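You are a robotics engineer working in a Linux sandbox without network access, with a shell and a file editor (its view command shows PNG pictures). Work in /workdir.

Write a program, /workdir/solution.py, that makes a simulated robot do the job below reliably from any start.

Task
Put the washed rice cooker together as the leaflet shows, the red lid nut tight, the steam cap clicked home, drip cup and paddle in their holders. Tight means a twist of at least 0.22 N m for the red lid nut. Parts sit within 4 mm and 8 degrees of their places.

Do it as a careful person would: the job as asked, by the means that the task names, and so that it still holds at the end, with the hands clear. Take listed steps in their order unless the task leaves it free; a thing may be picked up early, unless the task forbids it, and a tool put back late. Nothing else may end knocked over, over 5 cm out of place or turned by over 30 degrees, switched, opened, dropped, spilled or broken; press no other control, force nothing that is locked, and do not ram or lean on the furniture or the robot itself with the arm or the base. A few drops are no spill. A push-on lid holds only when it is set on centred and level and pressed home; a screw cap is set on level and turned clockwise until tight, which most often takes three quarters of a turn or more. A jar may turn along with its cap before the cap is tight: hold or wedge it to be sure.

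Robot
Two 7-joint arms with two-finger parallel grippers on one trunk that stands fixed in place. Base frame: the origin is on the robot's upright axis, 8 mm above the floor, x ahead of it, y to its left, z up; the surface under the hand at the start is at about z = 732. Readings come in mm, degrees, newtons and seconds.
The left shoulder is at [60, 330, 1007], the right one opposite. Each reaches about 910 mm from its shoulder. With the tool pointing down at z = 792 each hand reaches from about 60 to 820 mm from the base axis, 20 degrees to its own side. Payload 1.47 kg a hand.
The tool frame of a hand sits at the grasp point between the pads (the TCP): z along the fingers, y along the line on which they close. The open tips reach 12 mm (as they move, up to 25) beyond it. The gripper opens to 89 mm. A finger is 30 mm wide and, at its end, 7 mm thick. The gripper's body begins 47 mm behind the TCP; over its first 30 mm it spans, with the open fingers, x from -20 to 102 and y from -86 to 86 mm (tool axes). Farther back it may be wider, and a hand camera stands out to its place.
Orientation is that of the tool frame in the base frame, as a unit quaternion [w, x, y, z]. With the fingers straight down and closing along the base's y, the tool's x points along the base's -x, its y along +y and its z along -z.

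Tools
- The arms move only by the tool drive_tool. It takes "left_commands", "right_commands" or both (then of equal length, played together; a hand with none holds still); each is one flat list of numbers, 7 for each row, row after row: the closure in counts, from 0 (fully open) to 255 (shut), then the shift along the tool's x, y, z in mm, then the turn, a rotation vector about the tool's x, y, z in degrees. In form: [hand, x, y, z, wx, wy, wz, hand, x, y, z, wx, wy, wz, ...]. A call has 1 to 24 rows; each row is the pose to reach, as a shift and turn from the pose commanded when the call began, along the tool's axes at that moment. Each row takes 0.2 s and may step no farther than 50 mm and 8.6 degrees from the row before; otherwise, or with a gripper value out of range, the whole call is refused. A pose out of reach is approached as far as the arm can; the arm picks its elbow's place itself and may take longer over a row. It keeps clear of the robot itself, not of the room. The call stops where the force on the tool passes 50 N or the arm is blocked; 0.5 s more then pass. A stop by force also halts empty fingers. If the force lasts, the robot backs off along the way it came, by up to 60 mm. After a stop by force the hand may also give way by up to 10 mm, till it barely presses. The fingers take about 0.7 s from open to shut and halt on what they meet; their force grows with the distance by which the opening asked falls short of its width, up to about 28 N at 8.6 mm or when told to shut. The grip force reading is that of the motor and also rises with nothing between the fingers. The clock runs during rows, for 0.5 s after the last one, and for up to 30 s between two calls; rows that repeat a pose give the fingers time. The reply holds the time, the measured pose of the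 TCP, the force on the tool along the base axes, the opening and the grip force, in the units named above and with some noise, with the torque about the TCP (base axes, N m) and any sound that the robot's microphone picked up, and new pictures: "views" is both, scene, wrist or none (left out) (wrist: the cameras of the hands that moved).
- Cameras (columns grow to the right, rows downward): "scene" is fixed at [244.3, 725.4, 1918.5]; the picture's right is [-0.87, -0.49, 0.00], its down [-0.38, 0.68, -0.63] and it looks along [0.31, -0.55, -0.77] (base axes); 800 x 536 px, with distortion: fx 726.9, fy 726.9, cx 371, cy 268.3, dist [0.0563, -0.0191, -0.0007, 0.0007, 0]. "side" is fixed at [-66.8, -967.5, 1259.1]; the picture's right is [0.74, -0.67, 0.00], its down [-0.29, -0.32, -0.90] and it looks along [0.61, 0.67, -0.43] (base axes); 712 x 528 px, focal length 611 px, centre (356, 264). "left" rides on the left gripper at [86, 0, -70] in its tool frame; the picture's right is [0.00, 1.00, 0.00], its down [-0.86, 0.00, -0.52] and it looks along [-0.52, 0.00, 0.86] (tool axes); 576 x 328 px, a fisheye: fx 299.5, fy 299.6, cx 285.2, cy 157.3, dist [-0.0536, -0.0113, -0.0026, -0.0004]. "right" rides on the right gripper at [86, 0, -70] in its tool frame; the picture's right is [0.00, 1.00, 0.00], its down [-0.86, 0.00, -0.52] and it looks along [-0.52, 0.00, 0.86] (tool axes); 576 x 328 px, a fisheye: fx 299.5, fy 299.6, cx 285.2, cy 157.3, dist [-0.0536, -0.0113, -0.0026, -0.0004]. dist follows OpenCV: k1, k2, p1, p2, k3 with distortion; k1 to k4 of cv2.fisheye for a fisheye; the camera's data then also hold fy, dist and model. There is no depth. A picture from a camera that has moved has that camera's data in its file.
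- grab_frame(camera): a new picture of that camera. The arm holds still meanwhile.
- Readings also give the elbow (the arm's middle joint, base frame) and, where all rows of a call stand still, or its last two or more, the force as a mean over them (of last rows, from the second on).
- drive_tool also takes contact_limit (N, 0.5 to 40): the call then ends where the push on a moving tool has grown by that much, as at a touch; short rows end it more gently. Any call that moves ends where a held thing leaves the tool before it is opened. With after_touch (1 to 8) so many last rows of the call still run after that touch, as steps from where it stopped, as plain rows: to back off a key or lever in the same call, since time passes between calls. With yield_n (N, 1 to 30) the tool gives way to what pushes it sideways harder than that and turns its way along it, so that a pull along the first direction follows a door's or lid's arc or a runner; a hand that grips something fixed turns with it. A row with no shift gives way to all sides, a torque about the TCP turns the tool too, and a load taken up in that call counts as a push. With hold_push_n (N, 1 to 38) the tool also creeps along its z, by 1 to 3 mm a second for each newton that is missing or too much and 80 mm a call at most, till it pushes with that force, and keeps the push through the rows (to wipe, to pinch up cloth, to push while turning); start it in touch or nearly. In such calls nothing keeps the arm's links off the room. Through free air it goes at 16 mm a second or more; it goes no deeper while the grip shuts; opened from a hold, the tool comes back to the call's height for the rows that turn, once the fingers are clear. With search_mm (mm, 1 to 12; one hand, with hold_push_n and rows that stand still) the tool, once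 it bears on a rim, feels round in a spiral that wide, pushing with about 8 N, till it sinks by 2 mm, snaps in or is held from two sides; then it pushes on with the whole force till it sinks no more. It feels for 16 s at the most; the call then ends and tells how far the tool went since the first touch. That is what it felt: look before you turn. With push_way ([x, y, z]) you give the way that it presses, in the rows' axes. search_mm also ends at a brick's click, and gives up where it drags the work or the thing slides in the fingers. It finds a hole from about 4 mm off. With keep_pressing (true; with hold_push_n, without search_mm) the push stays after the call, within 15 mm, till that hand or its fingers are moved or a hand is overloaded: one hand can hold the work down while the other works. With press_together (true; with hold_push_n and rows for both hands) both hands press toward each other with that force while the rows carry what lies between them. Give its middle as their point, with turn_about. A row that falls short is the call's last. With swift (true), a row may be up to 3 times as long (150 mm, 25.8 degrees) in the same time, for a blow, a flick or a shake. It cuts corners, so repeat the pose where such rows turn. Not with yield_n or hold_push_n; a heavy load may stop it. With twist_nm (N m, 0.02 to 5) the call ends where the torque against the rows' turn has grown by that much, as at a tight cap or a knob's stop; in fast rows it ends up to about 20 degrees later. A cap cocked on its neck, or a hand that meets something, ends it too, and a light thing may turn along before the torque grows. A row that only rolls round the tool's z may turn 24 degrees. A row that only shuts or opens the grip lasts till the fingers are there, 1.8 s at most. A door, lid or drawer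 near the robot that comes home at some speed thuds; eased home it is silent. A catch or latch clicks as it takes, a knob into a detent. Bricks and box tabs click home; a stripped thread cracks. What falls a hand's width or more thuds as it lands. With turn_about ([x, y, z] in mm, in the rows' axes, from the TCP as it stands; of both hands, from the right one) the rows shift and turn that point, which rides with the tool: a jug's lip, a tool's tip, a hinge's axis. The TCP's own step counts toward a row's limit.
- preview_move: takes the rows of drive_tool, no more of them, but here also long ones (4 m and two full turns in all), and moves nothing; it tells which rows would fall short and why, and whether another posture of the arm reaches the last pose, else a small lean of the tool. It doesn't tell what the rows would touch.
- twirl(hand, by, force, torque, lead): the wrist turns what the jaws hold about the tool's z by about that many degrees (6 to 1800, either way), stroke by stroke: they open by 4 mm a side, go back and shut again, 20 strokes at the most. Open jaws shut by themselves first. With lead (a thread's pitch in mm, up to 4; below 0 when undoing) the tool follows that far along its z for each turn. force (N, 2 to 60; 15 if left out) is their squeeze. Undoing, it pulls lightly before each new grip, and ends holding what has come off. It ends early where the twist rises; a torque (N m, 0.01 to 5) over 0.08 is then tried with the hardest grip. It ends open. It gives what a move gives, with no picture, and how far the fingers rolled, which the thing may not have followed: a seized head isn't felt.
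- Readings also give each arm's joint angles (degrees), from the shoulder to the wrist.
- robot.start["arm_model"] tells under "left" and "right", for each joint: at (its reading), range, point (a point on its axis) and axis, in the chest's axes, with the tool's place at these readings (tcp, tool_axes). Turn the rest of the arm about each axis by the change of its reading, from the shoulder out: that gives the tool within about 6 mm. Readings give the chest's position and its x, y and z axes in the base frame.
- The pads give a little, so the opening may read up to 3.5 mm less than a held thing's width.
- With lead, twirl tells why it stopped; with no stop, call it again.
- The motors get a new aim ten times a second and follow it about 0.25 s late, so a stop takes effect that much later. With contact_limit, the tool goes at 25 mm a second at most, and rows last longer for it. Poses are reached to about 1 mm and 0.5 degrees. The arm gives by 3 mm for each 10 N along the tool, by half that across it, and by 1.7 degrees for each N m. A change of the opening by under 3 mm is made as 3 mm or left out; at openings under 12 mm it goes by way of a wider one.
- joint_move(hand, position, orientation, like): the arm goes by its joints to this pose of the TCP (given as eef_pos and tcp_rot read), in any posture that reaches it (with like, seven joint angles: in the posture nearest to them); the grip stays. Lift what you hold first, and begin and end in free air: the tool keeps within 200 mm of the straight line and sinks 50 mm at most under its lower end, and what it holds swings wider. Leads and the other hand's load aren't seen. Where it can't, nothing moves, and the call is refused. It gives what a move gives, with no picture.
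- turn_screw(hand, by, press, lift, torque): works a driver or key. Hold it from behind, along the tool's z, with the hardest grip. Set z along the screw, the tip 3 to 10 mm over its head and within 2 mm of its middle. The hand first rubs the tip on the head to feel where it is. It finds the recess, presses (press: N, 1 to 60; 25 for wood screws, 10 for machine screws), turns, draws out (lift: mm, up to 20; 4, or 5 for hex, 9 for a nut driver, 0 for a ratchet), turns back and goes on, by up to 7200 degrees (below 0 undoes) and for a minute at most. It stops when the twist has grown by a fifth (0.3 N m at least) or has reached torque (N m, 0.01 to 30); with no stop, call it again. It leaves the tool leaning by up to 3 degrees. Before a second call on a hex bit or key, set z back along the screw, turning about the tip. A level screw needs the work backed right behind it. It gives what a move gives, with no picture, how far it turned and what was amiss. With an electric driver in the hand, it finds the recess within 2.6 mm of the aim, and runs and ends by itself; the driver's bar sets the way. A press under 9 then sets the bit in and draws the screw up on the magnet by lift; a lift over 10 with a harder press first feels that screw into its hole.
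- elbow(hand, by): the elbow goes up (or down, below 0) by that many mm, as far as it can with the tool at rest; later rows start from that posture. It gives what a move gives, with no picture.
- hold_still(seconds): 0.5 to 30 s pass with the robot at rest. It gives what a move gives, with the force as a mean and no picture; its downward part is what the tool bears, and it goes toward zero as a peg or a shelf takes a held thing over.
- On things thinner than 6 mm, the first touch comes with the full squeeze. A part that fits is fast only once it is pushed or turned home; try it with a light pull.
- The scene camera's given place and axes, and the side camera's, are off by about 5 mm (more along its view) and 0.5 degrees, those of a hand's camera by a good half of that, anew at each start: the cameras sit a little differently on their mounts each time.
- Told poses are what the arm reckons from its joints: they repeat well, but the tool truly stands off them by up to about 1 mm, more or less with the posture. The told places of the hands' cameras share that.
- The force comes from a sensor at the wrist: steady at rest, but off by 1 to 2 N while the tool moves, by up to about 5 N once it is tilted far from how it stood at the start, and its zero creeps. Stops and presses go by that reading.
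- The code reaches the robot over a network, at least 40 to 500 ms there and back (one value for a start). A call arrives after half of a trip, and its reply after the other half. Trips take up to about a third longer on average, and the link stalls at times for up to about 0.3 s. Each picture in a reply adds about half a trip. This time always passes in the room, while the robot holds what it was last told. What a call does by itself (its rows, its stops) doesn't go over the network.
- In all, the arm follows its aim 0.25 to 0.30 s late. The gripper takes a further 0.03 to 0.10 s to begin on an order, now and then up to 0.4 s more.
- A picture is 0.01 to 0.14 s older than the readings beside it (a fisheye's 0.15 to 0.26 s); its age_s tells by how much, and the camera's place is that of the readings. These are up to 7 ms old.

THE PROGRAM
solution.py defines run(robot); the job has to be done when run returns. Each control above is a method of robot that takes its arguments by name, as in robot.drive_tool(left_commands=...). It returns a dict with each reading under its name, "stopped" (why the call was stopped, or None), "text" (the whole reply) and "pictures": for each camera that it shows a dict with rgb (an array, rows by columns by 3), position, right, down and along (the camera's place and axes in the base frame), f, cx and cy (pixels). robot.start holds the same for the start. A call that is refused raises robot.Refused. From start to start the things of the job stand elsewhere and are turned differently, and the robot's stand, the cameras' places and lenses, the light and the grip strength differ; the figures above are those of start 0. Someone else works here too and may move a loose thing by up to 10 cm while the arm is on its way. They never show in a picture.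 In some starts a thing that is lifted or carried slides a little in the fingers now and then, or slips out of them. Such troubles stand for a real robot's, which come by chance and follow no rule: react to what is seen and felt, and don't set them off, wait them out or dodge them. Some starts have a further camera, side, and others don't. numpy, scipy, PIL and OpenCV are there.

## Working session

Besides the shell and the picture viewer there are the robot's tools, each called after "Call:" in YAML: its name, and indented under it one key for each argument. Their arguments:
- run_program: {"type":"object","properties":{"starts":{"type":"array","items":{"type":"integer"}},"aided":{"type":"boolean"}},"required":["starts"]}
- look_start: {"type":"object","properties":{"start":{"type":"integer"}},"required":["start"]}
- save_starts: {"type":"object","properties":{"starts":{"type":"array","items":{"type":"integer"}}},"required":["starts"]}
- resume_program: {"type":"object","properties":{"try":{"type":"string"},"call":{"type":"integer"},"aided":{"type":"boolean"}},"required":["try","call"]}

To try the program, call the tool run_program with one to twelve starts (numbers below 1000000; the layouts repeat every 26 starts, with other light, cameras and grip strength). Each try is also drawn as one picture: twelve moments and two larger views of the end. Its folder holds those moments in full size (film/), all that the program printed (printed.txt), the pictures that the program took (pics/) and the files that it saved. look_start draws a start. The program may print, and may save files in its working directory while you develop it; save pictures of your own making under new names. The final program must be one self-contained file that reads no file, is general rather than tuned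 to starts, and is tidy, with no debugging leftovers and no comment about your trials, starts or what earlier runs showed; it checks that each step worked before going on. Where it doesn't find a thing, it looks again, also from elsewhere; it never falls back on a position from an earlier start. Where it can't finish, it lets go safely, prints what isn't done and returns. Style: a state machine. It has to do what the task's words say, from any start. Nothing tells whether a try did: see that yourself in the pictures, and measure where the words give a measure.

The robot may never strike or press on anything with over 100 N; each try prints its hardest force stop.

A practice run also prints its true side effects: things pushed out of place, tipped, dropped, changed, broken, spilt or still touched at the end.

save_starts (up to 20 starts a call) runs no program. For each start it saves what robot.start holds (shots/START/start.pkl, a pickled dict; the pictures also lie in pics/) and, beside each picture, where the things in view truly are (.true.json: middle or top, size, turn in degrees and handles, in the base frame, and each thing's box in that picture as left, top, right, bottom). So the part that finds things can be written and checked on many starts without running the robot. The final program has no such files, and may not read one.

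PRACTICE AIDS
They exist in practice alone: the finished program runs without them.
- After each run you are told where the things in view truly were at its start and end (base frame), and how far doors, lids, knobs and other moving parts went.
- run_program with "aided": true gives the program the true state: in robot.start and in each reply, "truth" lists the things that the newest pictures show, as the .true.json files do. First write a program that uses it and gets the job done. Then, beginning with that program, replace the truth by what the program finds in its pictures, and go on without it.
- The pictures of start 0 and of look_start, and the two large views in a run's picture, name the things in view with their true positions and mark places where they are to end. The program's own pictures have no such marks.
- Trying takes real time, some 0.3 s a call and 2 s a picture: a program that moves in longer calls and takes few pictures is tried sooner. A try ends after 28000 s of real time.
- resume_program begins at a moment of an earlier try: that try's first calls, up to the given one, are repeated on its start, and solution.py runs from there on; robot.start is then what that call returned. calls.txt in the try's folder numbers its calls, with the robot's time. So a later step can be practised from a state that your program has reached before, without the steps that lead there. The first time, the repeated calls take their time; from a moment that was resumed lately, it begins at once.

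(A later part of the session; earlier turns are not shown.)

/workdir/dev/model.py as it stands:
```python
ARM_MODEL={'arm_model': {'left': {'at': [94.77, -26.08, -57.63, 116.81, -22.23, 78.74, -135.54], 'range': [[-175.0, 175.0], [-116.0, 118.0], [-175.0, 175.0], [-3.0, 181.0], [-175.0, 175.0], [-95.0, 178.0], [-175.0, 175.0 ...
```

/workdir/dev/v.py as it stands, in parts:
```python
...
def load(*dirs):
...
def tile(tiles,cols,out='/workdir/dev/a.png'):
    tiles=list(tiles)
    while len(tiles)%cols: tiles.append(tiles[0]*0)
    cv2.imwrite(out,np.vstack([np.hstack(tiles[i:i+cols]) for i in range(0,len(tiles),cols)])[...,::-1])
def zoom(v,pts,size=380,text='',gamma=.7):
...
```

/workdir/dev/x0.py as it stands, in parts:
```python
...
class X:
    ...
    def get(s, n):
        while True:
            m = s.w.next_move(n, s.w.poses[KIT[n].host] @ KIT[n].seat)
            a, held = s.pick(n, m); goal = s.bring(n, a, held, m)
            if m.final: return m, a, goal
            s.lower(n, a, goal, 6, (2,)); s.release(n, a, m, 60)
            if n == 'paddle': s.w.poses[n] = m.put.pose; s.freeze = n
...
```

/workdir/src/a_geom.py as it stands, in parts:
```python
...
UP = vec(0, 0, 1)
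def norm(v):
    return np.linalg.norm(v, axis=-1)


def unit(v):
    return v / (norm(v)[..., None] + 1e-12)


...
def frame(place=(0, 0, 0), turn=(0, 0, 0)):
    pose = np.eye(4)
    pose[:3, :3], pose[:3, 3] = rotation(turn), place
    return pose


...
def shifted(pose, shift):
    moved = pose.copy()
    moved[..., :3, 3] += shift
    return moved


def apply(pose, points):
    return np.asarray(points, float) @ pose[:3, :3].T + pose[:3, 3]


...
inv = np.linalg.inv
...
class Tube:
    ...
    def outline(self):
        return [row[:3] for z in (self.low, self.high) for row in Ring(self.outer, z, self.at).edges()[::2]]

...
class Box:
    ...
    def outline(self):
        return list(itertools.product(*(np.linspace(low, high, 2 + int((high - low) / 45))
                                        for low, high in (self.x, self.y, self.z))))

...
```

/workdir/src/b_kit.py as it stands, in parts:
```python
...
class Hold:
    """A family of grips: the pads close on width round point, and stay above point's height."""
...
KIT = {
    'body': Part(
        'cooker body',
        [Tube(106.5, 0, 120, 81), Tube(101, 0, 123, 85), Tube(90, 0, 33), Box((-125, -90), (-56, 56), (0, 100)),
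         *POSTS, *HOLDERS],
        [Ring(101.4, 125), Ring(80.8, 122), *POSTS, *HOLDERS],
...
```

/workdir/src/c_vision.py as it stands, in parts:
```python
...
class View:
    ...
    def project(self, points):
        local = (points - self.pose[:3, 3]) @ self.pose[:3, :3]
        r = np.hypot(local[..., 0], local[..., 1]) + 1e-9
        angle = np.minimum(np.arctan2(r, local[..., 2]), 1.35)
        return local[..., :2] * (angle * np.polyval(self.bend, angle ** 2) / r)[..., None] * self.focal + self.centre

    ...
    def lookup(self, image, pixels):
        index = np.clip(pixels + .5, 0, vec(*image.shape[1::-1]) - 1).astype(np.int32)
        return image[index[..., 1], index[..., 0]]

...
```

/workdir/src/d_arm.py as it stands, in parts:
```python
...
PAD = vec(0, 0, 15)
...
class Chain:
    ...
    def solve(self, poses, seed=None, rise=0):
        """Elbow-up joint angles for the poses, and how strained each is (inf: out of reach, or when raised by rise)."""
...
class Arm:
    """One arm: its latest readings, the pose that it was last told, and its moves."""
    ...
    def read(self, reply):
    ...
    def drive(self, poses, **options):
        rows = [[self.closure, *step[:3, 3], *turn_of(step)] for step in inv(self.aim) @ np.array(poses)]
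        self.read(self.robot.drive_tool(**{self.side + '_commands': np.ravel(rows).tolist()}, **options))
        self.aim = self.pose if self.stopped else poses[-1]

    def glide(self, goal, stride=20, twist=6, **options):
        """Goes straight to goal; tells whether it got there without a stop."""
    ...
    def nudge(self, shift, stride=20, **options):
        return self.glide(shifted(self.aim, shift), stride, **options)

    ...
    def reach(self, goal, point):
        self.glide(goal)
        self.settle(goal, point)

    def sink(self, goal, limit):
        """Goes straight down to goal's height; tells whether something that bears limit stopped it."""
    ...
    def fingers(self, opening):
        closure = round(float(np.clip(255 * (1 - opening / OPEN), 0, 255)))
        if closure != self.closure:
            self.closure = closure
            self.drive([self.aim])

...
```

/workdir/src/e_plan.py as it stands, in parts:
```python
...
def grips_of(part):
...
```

View /workdir/runs/017_start23/film.png

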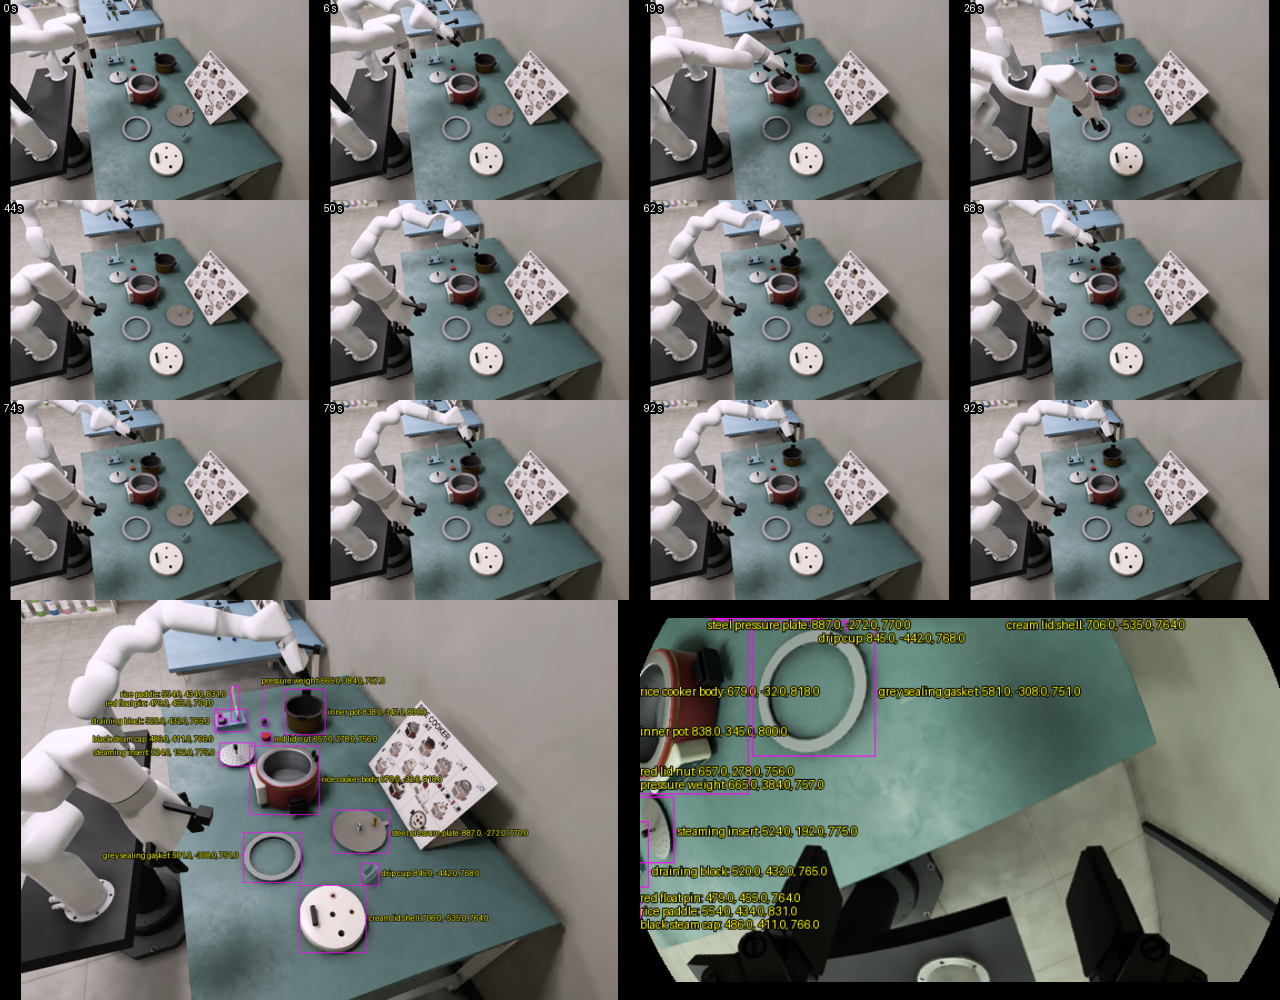

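```bash
cd /workdir && cat > dev/log.py <<'E'
import pickle
def calls(d):
    f=open(f'/workdir/runs/{d}/log.pkl','rb'); o=[]
    while True:
        try: o.append(pickle.load(f))
        except EOFError: return o
E
python - <<'E'
import sys; sys.path.insert(0,'dev')
from log import *
for d in('017_start23','017_start19'):
    C=calls(d); print(d,[(i,r['left_width'],r['left_grasp_force'],r['left_wrist_torque'][:2]) for i,(k,a,r) in enumerate(C[:62]) if isinstance(r,dict) and r.get('left_width',99)<20])
print([(r['right_width'],r['right_grasp_force']) for i,(k,a,r) in enumerate(C) if isinstance(r,dict) and r.get('right_grasp_force',0)>5][::12])
from v import *
T=[]
for d in('008_start3','008_start9','013_start23','013_start7','013_start11','012_start9'):
    V=load(d)
    for v in V:
        if 'pot' in v.P and v.T['pot']['foot_top_z'][0]<760:
            for s in(1,-1):
                e=apply(v.P['pot'],(0,100*s,100)); r=v.pose[:3,3]-e
                if norm(r)<420 and v.lookup(v.clear,v.project(e)): T.append((norm(r)*(.4+abs(unit(r)[2])),zoom(v,apply(v.P['pot'],Box((-35,35),(75*s,115*s),(75,120)).outline()),300)))
T.sort(key=lambda t:t[0]); tile([t[1] for t in T[:12]],6)
E
```

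```text
017_start23 [(32, 12.8, 22.0, [0.09, 0.01]), (33, 14.1, 21.8, [0.45, 0.2]), (34, 0.0, 18.3, [0.27, -0.54]), (58, 12.8, 21.6, [-0.04, 0.15]), (59, 14.1, 21.8, [0.26, -0.21]), (60, 0.0, 17.7, [0.0, 0.04])]
017_start19 [(32, 12.7, 28.2, [0.04, 0.12]), (33, 13.2, 28.0, [0.41, 0.16]), (34, 13.2, 28.0, [0.48, -0.06]), (35, 13.2, 27.7, [0.47, 0.06]), (36, 13.2, 27.4, [0.44, 0.03]), (38, 13.2, 27.8, [0.47, 0.0]), (39, 13.2, 28.0, [0.44, 0.02]), (40, 13.2, 28.3, [0.46, 0.02]), (41, 13.2, 28.1, [0.47, 0.06]), (42, 13.2, 27.7, [0.44, 0.02]), (43, 13.2, 28.3, [0.49, 0.05]), (44, 13.2, 28.2, [0.38, 0.02]), (45, 13.2, 28.4, [0.33, -0.02])]
[(15.9, 27.4), (18.9, 27.9), (18.9, 27.9), (13.5, 27.7), (14.0, 28.0), (40.8, 27.8), (40.8, 27.9), (40.8, 27.3)]
```

View /workdir/dev/a.png

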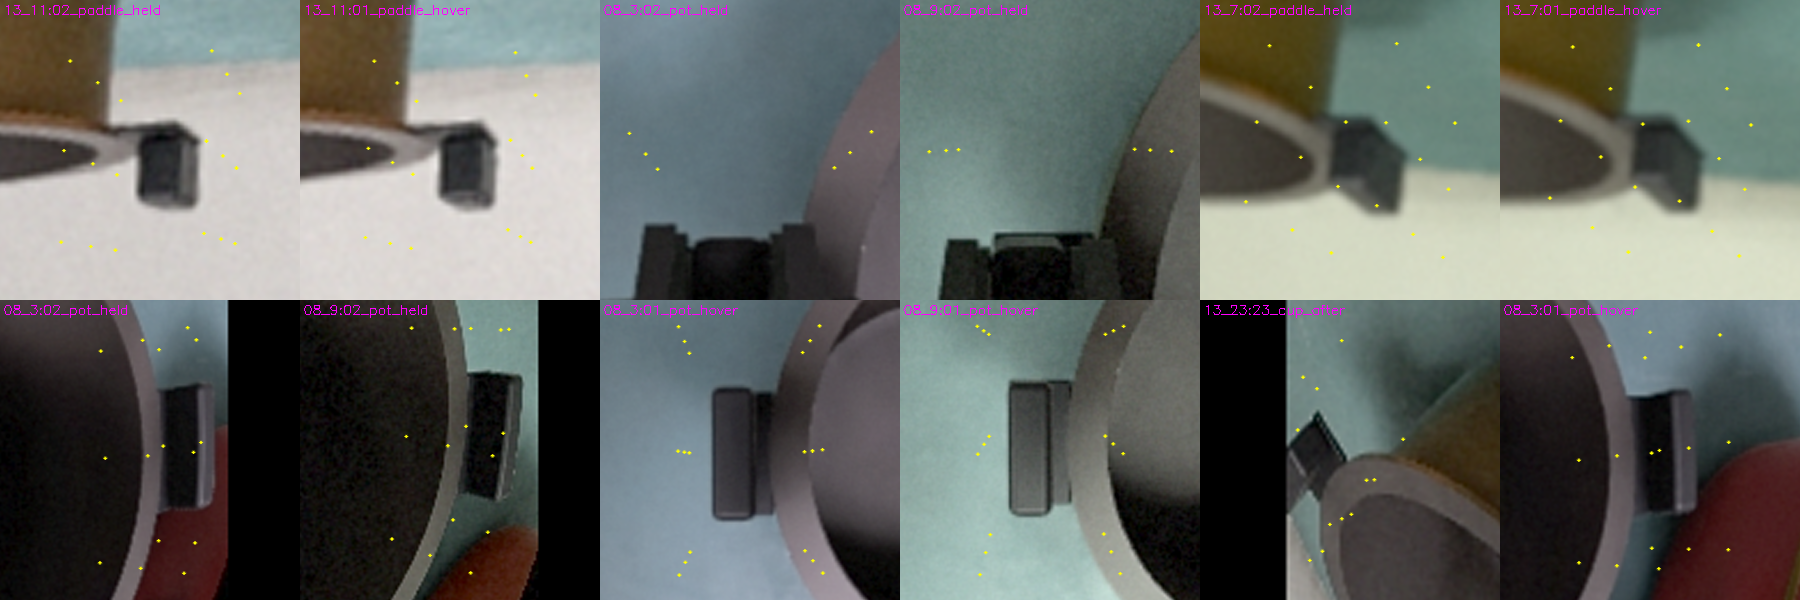

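```bash
cd /workdir && cat > dev/x5.py <<'E'
np.set_printoptions(precision=1, suppress=True, linewidth=200)
def run(robot):
    robot.start.update(ARM_MODEL); a=Arm(robot,'left'); a.closure=180
    pot=frame((917.5,228.5,743.5),(0,0,33))
    def rest(t):
        r=robot.hold_still(seconds=t); a.read(r); return r['left_width'],r['left_grasp_force']
    for lean,dx in((40,0),(60,0),(85,0)):
        KIT['pot'].holds=[Hold((dx,100,94.3),12,(0,),(lean,))]; g=pot@grips_of(KIT['pot'])[0].pose
        q,c=a.chain.solve([g],a.joints)
        if not np.isfinite(c[0]): print(lean,'unreachable'); continue
        a.glide(shifted(g,30*UP)); a.reach(shifted(g,22*UP),PAD); a.sink(shifted(g,-10*UP),3); print(lean,'touch',(a.pose-g)[:3,3],a.force)
        a.fingers(0); o=[a.width,a.force]; a.nudge(22*UP,4); o+=[a.width,rest(3),rest(6)]
        for c in(232,228,225,223):
            a.closure=c; a.drive([a.aim]); o+=[c,rest(2)]
            if not 10<a.width<14.3: break
        print('   ',*o)
        lost=a.width<10
        a.nudge(-21*UP,4); a.fingers(26); a.nudge(30*UP)
        if lost: break
E
cat src/a_geom.py src/b_kit.py src/d_arm.py src/e_plan.py dev/model.py dev/x5.py > solution.py
```

```text
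(no output)
```

Call:
resume_program:
  try: "017_start23"
  call: 30
  aided: true

```text
start 23: the program ran to its end; ended at 165 s after 61 calls; force stops 0; side effects: none; picture: runs/018_start23/film.png
truly, at the start (base frame, mm): rice cooker body middle [679.0, -32.0, 818.0], turned -85.0 degrees; inner pot middle [917.0, 228.0, 800.0], turned -57.0 degrees; steaming insert middle [524.0, 192.0, 775.0], turned -96.0 degrees; grey sealing gasket middle [581.0, -308.0, 751.0], turned -91.0 degrees; steel pressure plate middle [887.0, -272.0, 770.0], turned -85.0 degrees; cream lid shell middle [706.0, -535.0, 764.0], turned -95.0 degrees; pressure weight middle [665.0, 384.0, 757.0], turned -76.0 degrees; red float pin middle [479.0, 455.0, 764.0], turned -87.0 degrees; drip cup middle [845.0, -442.0, 768.0], turned -63.0 degrees; rice paddle middle [554.0, 434.0, 831.0], turned -87.0 degrees; red lid nut middle [657.0, 278.0, 756.0], turned -69.0 degrees; black steam cap middle [486.0, 411.0, 766.0], turned -87.0 degrees
truly, at the end (base frame, mm): rice cooker body middle [679.0, -32.0, 818.0], turned -85.0 degrees; inner pot middle [919.0, 231.0, 800.0], turned -57.0 degrees; steaming insert middle [524.0, 192.0, 775.0], turned -96.0 degrees; grey sealing gasket middle [581.0, -308.0, 751.0], turned -91.0 degrees; steel pressure plate middle [887.0, -272.0, 770.0], turned -85.0 degrees; cream lid shell middle [706.0, -535.0, 764.0], turned -95.0 degrees; pressure weight middle [665.0, 384.0, 757.0], turned -76.0 degrees; red float pin middle [479.0, 455.0, 764.0], turned -87.0 degrees; drip cup middle [845.0, -442.0, 768.0], turned -63.0 degrees; rice paddle middle [554.0, 434.0, 831.0], turned -87.0 degrees; red lid nut middle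 [657.0, 278.0, 756.0], turned -69.0 degrees; black steam cap middle [486.0, 411.0, 766.0], turned -87.0 degrees; draining block middle [520.0, 432.0, 765.0], turned -87.0 degrees
40 touch [0.5 0.2 0.1] [-0.4  0.2  0.1]
    12.8 [-0.3 -0.8  0.2] 13.7 (13.7, 22.1) (13.7, 22.2) 232 (13.7, 21.7) 228 (13.7, 22.2) 225 (13.7, 21.5) 223 (13.7, 22.1)
60 touch [-0.2  0.4 -0.4] [ 0.  -0.3 -0.1]
    13.2 [ 0.7 -0.3 -0.6] 13.2 (13.2, 21.9) (13.2, 22.1) 232 (13.2, 22.5) 228 (13.2, 21.3) 225 (13.2, 22.0) 223 (13.2, 21.7)
85 touch [ 0.2  0.3 -0.4] [-0.2 -0.1  0.2]
    12.8 [ 0.4 -0.2 -0.7] 13.2 (13.2, 21.8) (13.2, 21.9) 232 (13.2, 21.6) 228 (13.2, 21.4) 225 (13.2, 22.1) 223 (13.2, 21.7)
```

```bash
cd /workdir && cat > dev/x5.py <<'E'
np.set_printoptions(precision=2, suppress=True, linewidth=200)
def run(robot):
    robot.start.update(ARM_MODEL); a=Arm(robot,'left'); a.closure=180
    pot=frame((917.5,228.5,743.5),(0,0,33))
    for lean,dx,up in((40,0,2.3),(40,0,0),(40,-10,0),(60,0,0),(60,10,0),(75,0,0),(75,10,0),(88,0,0),(88,12,0),(28,0,0)):
        for t in robot.grab_frame(camera='left')['truth']:
            if t['name']=='inner pot': pot=frame((*t['centre'][:2],743.5),(0,0,t['yaw']+90))
        KIT['pot'].holds=[Hold((dx,100,94.3),12,(0,),(lean,))]; g=pot@grips_of(KIT['pot'])[0].pose
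        q,c=a.chain.solve([g],a.joints)
        if not np.isfinite(c[0]): print(lean,'unreachable'); continue
        a.reach(shifted(g,24*UP),PAD); a.sink(shifted(g,-10*UP),3); z=(a.pose-g)[2,3]
        if up: a.nudge(up*UP)
        a.fingers(0); ear=pot@frame((0,100,103)); h=a.aim; o=[]
        def M(): return (a.torque+np.cross((a.pose-ear)[:3,3]/1000,a.force))@pot[:3,0]
        m0=M()
        for r in(2,4,6,9,12):
            a.glide(ear@frame(turn=(r,0,0))@inv(ear)@h); o.append('%.2f/%.1f'%(M()-m0,a.width))
        print(lean,dx,up,'z%.1f'%z,*o)
        a.glide(h); a.fingers(26); a.nudge(26*UP)
E
cat src/a_geom.py src/b_kit.py src/d_arm.py src/e_plan.py dev/model.py dev/x5.py > solution.py
```

```text
(no output)
```

Call:
resume_program:
  try: "017_start23"
  call: 30
  aided: true

```text
start 23: the program ran to its end; ended at 219 s after 157 calls; force stops 0; side effects: none; picture: runs/019_start23/film.png
truly, at the start (base frame, mm): rice cooker body middle [679.0, -32.0, 818.0], turned -85.0 degrees; inner pot middle [917.0, 228.0, 800.0], turned -57.0 degrees; steaming insert middle [524.0, 192.0, 775.0], turned -96.0 degrees; grey sealing gasket middle [581.0, -308.0, 751.0], turned -91.0 degrees; steel pressure plate middle [887.0, -272.0, 770.0], turned -85.0 degrees; cream lid shell middle [706.0, -535.0, 764.0], turned -95.0 degrees; pressure weight middle [665.0, 384.0, 757.0], turned -76.0 degrees; red float pin middle [479.0, 455.0, 764.0], turned -87.0 degrees; drip cup middle [845.0, -442.0, 768.0], turned -63.0 degrees; rice paddle middle [554.0, 434.0, 831.0], turned -87.0 degrees; red lid nut middle [657.0, 278.0, 756.0], turned -69.0 degrees; black steam cap middle [486.0, 411.0, 766.0], turned -87.0 degrees
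truly, at the end (base frame, mm): rice cooker body middle [679.0, -32.0, 818.0], turned -85.0 degrees; inner pot middle [920.0, 229.0, 800.0], turned -58.0 degrees; steaming insert middle [524.0, 192.0, 775.0], turned -96.0 degrees; grey sealing gasket middle [581.0, -308.0, 751.0], turned -91.0 degrees; steel pressure plate middle [887.0, -272.0, 770.0], turned -85.0 degrees; cream lid shell middle [706.0, -535.0, 764.0], turned -95.0 degrees; pressure weight middle [665.0, 384.0, 757.0], turned -76.0 degrees; red float pin middle [479.0, 455.0, 764.0], turned -87.0 degrees; drip cup middle [845.0, -442.0, 768.0], turned -63.0 degrees; rice paddle middle [554.0, 434.0, 831.0], turned -87.0 degrees; red lid nut middle [657.0, 278.0, 756.0], turned -69.0 degrees; black steam cap middle [486.0, 411.0, 766.0], turned -87.0 degrees; draining block middle [520.0, 432.0, 765.0], turned -87.0 degrees
40 0 2.3 z-0.0 -0.44/13.2 -0.41/13.7 -0.47/14.1 -0.56/14.7 -0.51/15.5
40 0 0 z-0.1 -0.48/13.2 -0.58/14.1 -0.66/14.5 -0.62/14.7 -0.58/15.5
40 -10 0 z0.1 -0.40/13.2 -0.49/13.7 -0.56/14.5 -0.54/15.1 -0.49/15.5
60 0 0 z-0.2 -0.38/13.2 -0.42/13.7 -0.48/14.5 -0.42/15.1 -0.42/16.0
60 10 0 z-0.1 -0.43/13.2 -0.44/13.7 -0.57/14.5 -0.51/15.1 -0.46/16.0
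75 0 0 z-0.2 -0.37/13.2 -0.41/13.7 -0.42/14.5 -0.40/15.1 -0.41/16.0
75 10 0 z-0.6 -0.45/13.2 -0.49/13.7 -0.58/14.5 -0.57/15.1 -0.57/16.0
88 0 0 z1.0 -0.49/13.2 -0.66/13.7 -0.74/14.1 -0.89/14.7 -0.96/15.5
88 12 0 z2.6 -0.21/13.2 -0.70/13.7 -0.72/14.1 -0.81/14.5 -0.92/15.1
28 0 0 z0.1 -0.32/13.2 -0.36/13.2 -0.34/13.2 -0.37/13.7 -0.32/13.7
```

```bash
cd /workdir && wc -l src/*.py dev/*.py && cat src/a_geom.py src/b_kit.py
```

```text
   170 src/a_geom.py
   165 src/b_kit.py
   267 src/c_vision.py
   191 src/d_arm.py
   171 src/e_plan.py
   323 src/f_job.py
    35 dev/arm0.py
    89 dev/base.py
    19 dev/c1.py
    18 dev/d1.py
    10 dev/d2.py
    36 dev/e1.py
    62 dev/e2.py
    28 dev/e3.py
    62 dev/hook.py
    19 dev/lay.py
     6 dev/log.py
     7 dev/m1.py
    27 dev/m2.py
    16 dev/m3.py
    11 dev/m4.py
    19 dev/m5.py
     7 dev/m6.py
    23 dev/m7.py
    25 dev/m8.py
   120 dev/meas.py
     1 dev/model.py
    17 dev/mont.py
    23 dev/p1.py
    11 dev/p2.py
    11 dev/s1.py
    10 dev/t1.py
    13 dev/tab.py
    34 dev/v.py
    13 dev/v1.py
    60 dev/v2.py
    83 dev/x0.py
     3 dev/x1.py
    10 dev/x2.py
    18 dev/x3.py
    24 dev/x4.py
    19 dev/x5.py
  2276 total
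"""Puts the washed rice cooker together, part by part, in the order of its leaflet.

Lengths are in mm, angles in degrees, forces in N. A pose is a 4 x 4 matrix in the base frame.
"""
import itertools
import math
from dataclasses import dataclass, field

import cv2
import numpy as np
from scipy.spatial.transform import Rotation


# ---------------------------------------------------------------- geometry

def vec(*values):
    return np.array(values, float)


UP = vec(0, 0, 1)


def norm(v):
    return np.linalg.norm(v, axis=-1)


def unit(v):
    return v / (norm(v)[..., None] + 1e-12)


def rotation(turn):
    return Rotation.from_rotvec(turn, degrees=True).as_matrix()


def turn_of(matrix):
    return Rotation.from_matrix(matrix[..., :3, :3]).as_rotvec(degrees=True)


def frame(place=(0, 0, 0), turn=(0, 0, 0)):
    pose = np.eye(4)
    pose[:3, :3], pose[:3, 3] = rotation(turn), place
    return pose


def spin(angle):
    return frame(turn=(0, 0, angle))


def shifted(pose, shift):
    moved = pose.copy()
    moved[..., :3, 3] += shift
    return moved


def apply(pose, points):
    return np.asarray(points, float) @ pose[:3, :3].T + pose[:3, 3]


def bearing(v):
    return np.degrees(np.arctan2(v[..., 1], v[..., 0]))


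def wrap(angle):
    return (angle + 180) % 360 - 180


def tilt_of(pose):
    return math.degrees(math.acos(np.clip(pose[2, 2], -1, 1)))


def tool(heading, lean):
    """Fingers down and tipped by lean towards heading, which is the camera's side."""
    return spin(heading) @ frame(turn=(0, -lean, 0)) @ frame(turn=(180, 0, 0))


inv = np.linalg.inv


class Trouble(Exception):
    """A step did not work out."""


# ---------------------------------------------------------------- shapes
# edges(eye) gives rows of a point and its tangent on the lines that a camera at eye can see.

@dataclass
class Ring:
    radius: float
    z: float
    at: tuple = (0, 0)

    def edges(self, eye=None):
        a = np.linspace(0, 2 * math.pi, 12 + int(self.radius / 2), endpoint=False)
        out, along = np.c_[np.cos(a), np.sin(a), 0 * a], np.c_[-np.sin(a), np.cos(a), 0 * a]
        return np.c_[vec(*self.at, self.z) + self.radius * out, along]


@dataclass
class Line:
    corners: list

    def edges(self, eye=None):
        corners, rows = np.array(self.corners, float), []
        for a, b in zip(corners, corners[1:]):
            length = norm(b - a)
            trim = min(3 / length, .25)
            rows += [[*(a + t * (b - a)), *unit(b - a)] for t in np.linspace(trim, 1 - trim, 3 + int(length / 12))]
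        return np.array(rows)


@dataclass
class Tube:
    outer: float
    low: float
    high: float
    inner: float = -1e3
    at: tuple = (0, 0)

    def distance(self, p):
        r = np.hypot(p[..., 0] - self.at[0], p[..., 1] - self.at[1])
        return outside(np.maximum(r - self.outer, self.inner - r),
                       np.maximum(p[..., 2] - self.high, self.low - p[..., 2]))

    def outline(self):
        return [row[:3] for z in (self.low, self.high) for row in Ring(self.outer, z, self.at).edges()[::2]]

    def edges(self, eye):
        towards = eye[:2] - self.at
        if norm(towards) < self.outer + .12 * abs(eye[2] - self.high):
            return np.zeros((0, 6))
        side = math.degrees(math.acos(self.outer / norm(towards)))
        return np.vstack([Line(apply(frame((*self.at, 0), (0, 0, bearing(towards) + angle)),
                                     [(self.outer, 0, self.low), (self.outer, 0, self.high)])).edges()
                          for angle in (side, -side)])


@dataclass
class Box:
    x: tuple
    y: tuple
    z: tuple
    bevel: float = 0

    def distance(self, p):
        return outside(*(np.maximum(p[..., i] - high, low - p[..., i])
                         for i, (low, high) in enumerate((self.x, self.y, self.z))))

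    def outline(self):
        return list(itertools.product(*(np.linspace(low, high, 2 + int((high - low) / 45))
                                        for low, high in (self.x, self.y, self.z))))

    def edges(self, eye):
        spans = np.array([self.x, self.y, self.z], float)
        middle, half, axes = spans.mean(1), np.ptp(spans, axis=1) / 2 - self.bevel, np.eye(3)
        rows = [np.zeros((0, 6))]
        for i, a, b in itertools.product(range(3), (-1, 1), (-1, 1)):
            faces = np.array([a * axes[i - 1], b * axes[i - 2]])
            point = middle + faces.sum(0) * half
            if np.prod(faces @ (eye - point)) < 0:
                out = unit(np.cross(axes[i], eye - point))
                point += self.bevel * out * np.sign(out @ faces.sum(0))
                rows.append(Line([point - axes[i] * half, point + axes[i] * half]).edges())
        return np.vstack(rows)


def outside(*gaps):
    gaps = np.stack(gaps)
    return np.sqrt((np.maximum(gaps, 0) ** 2).sum(0)) + np.minimum(gaps.max(0), 0)


# ---------------------------------------------------------------- the kit
# Each thing is described standing upright, with its foot at z = 0 and x pointing away from the user.

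ROUND = tuple(range(0, 360, 15))
TWOFOLD = (0, 180)
WARMER, REDDER, BLUER = vec(7, -7, 0), vec(1.8, -1.8, 0), vec(-2, 2, 7)
LIGHTER, DARKER, PALER = vec(1.5, 1.5, 1.5), vec(-1, -1, -1), vec(4, -2, 1)


@dataclass
class Blob:
    """At height z round a thing's axis, there is more of this colour at radius inner than at outer."""
    inner: float
    outer: float
    z: float
    colour: np.ndarray


@dataclass
class Hold:
    """A family of grips: the pads close on width round point, and stay above point's height."""
    point: tuple
    width: float
    headings: tuple
    leans: tuple
    play: float = 14
    cost: float = 0
    seats: bool = True
    rest: np.ndarray = field(default_factory=frame)


@dataclass
class Part:
    """Solids take up room; marks are edges to see, the outline first. The part slides by entry into its seat on host."""
    label: str
    solids: list
    marks: list
    blobs: list
    turns: tuple = (0,)
    holds: list = ()
    host: str = None
    seat: np.ndarray = None
    entry: float = 0
    on_block: np.ndarray = None
    rests: list = field(default_factory=lambda: [frame()])
    points_at: tuple = None


def rectangle(x, y, z):
    return Line([(x, y, z), (-x, y, z), (-x, -y, z), (x, -y, z), (x, y, z)])


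def pair(box):
    return [box, Box(box.x, (-box.y[1], -box.y[0]), box.z, box.bevel)]


POSTS = pair(Box((93.6, 106.2), (8.7, 18), (124, 149), 1.5))
HOLDERS = [Box((-29, 29), (113.2, 143), (48, 72.5), .5), Box((-33, 33), (-137.7, -123.1), (28, 70), .5)]
EARS = pair(Box((-20, 20), (93.5, 106), (92, 112), 2.5))
HANDLE = Box((-57.8, -44.1), (-25.9, 25.9), (24, 40), 2.5)
PADDLE_FLAT = frame((-32, 0, 5), (0, 90, 0))

KIT = {
    'body': Part(
        'cooker body',
        [Tube(106.5, 0, 120, 81), Tube(101, 0, 123, 85), Tube(90, 0, 33), Box((-125, -90), (-56, 56), (0, 100)),
         *POSTS, *HOLDERS],
        [Ring(101.4, 125), Ring(80.8, 122), *POSTS, *HOLDERS],
        [Blob(92, 150, 124, WARMER)]),
    'block': Part(
        'draining block',
        [Box((-65, 65), (-50, 50), (0, 22)), Box((27, 43), (-35, 35), (0, 42))],
        [rectangle(65, 50, 22)],
        [Blob(44, 88, 22, BLUER)], TWOFOLD),
    'pot': Part(
        'inner pot',
        [Tube(79, 0, 94, 75.5), Tube(88, 90, 94, 75.5), Tube(79, 0, 3), *EARS],
        [Ring(87.9, 94.3), Ring(75.4, 94.3), *EARS],
        [Blob(72, 105, 94, DARKER)], TWOFOLD,
        [Hold((0, 100, 96.5), 12, TWOFOLD, range(0, 91, 10))],
        'body', frame((0, 0, 35)), 92),
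    'insert': Part(
        'steaming insert',
        [Tube(68.5, 0, 16), Tube(5, 16, 44), Tube(8, 44, 61.5)],
        [Ring(68.7, 16.5), Tube(7.9, 44, 61.4), Ring(7.9, 61.4)],
        [Blob(58, 82, 16, WARMER), Blob(28, 82, 16, WARMER)], ROUND,
        [Hold((0, 0, 38), 16, (0,), (0, 8, 15, 22))],
        'pot', frame((0, 0, 4)), 92),
    'gasket': Part(
        'sealing gasket',
        [Tube(87.3, 8, 14, 70), Tube(74, 0, 14, 70)],
        [Ring(87.3, 14), Ring(69.4, 14)],
        [Blob(78, 102, 14, WARMER), Blob(78, 52, 14, WARMER)], ROUND,
        [Hold((0, 78.3, 5), 19, TWOFOLD, (0, 15, 30))],
        'pot', frame((0, 0, 88)), 8),
    'plate': Part(
        'pressure plate',
        [Tube(86.5, 6, 10), Tube(68, 0, 10), Tube(7, 10, 47), Tube(4.7, 10, 53, at=(52, 0)),
         Box((85, 105.5), (-7.6, 7.6), (6, 10))],
        [Ring(86.5, 10), Line([(87, -7.6, 10), (105.3, -7.6, 10), (105.3, 7.6, 10), (87, 7.6, 10)]),
         Tube(4.7, 12, 53, at=(52, 0)), Ring(4.7, 53, (52, 0)), Tube(6.8, 12, 30)],
        [Blob(75, 100, 10, WARMER), Blob(35, 100, 10, WARMER)], (0,),
        [Hold((0, 0, 13), 14, ROUND, (0, 15, 30, 45, 55, 65))],
        'gasket', frame((0, 0, 7.6)), 14, points_at=(100, 0, 0)),
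    'lid': Part(
        'lid shell',
        [Tube(88, 0, 19), Tube(85, 0, 23), HANDLE],
        [Ring(86.1, 22), Ring(7.7, 24), Ring(5.5, 24, (52, 0)), Ring(5.3, 24, (12, 52)), Ring(9.4, 24, (12, 52)),
         Ring(8.5, 24, (12, -52)), HANDLE],
        [Blob(74, 108, 23, WARMER), Blob(74, 108, 23, LIGHTER), Blob(28, 108, 23, LIGHTER)], (0,),
        [Hold((-51, 0, 26), 14, (90, 270), (0, 15, -15, 30))],
        'plate', frame((0, 0, 9.4)), 44),
    'nut': Part(
        'red lid nut',
        [Tube(19.5, 0, 22)],
        [Ring(18.9, 23.5)],
        [Blob(11, 42, 22, REDDER)], ROUND,
        [Hold((0, 0, 5), 41, (0,), (0, 12, 25, 40))],
        'lid', frame((0, 0, 24)), 14),
    'cap': Part(
        'steam cap',
        [Tube(19, 12, 22), Tube(14, 12, 26), Tube(8, 0, 12)],
        [Ring(19.2, 22.8), Ring(9.7, 26.3), Ring(8.2, 26.3), Ring(5.2, 26.3), Ring(3.7, 26.3)],
        [Blob(14, 30, 24, DARKER)], ROUND,
        [Hold((0, 0, 15), 38, (0,), (0, 15, 30, 45, 55))],
        'lid', frame((12, -52, 12)), 12, frame((-35, -20, 10))),
    'pin': Part(
        'float pin',
        [Tube(7, 20, 29), Tube(4.5, 0, 20)],
        [Ring(6.9, 29), Tube(4.6, 0, 17), Ring(4.3, 0)],
        [Blob(3, 16, 29, REDDER)], ROUND,
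        [Hold((0, 0, 21), 14, (0,), (0, 15, 30, 45, 55))],
        'lid', frame((12, 52, 4)), 20, frame((-40, 25, 5))),
    'weight': Part(
        'pressure weight',
        [Tube(13, 0, 23), Tube(11.5, 0, 25.5)],
        [Ring(11.7, 25.7), Ring(13.2, 17.8)],
        [Blob(6, 32, 24, DARKER), Blob(6, 32, 24, WARMER)], ROUND,
        [Hold((0, 0, 6), 26, (0,), (0, 15, 30, 45))],
        'lid', frame((52, 0, 28)), 16),
    'paddle': Part(
        'rice paddle',
        [Box((-2.5, 2.5), (-28, 28), (0, 62)), Box((-5, 5), (-10, 10), (62, 165))],
        [Box((-5.2, 5.2), (-10, 10), (80, 165), 3),
         *(Line([(0, side * 27.8, 12), (0, side * 27.8, 54.5), (0, side * 10, 81)]) for side in (-1, 1))],
        [Blob(17, 48, 6, WARMER), Blob(17, 48, 6, LIGHTER)], TWOFOLD,
        [Hold((0, 0, 130), 20, (0,), (0, 20, -20, 40, -40)),
         Hold((93, 0, 1.5), 20, (180,), (25, 35, 45, 55), rest=PADDLE_FLAT)],
        'body', frame((0, -131, 30), (0, 0, 90)), 41, frame((35, 0, 5)), [PADDLE_FLAT]),
    'cup': Part(
        'drip cup',
        pair(Box((-25, 25), (9.5, 11), (0, 48))),
        [rectangle(24.6, 10.6, 48), Box((-24.6, 24.6), (-10.6, 10.6), (0, 48))],
        [Blob(7, 48, 26, PALER)], TWOFOLD,
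        [Hold((0, 5, 37), 50, (90,), (0, 10, 15, 20)), Hold((0, -3, 37), 50, (90,), (0, 15)),
         Hold((0, 0, 37), 50, (90,), (30, 45, 60)), Hold((0, 0, 30), 22, (0,), (0, 15, 30, 45)),
         Hold((-14, 0, 30), 22, (0,), (35, 45, 55, 65), cost=1),
         Hold((-10, 0, 28), 22, (-45, -30, -15, 15, 30, 45), (45, 55, 65), play=50, cost=4, seats=False)],
        'body', frame((0, 127.8, 50)), 23),
}
ORDER = [name for name, part in KIT.items() if part.host]
ON_BLOCK = [name for name, part in KIT.items() if part.on_block is not None]
SEARCH_ORDER = ['gasket', 'lid', 'pot', 'body', 'insert', 'plate', 'nut', 'block', 'weight', 'cup']
```

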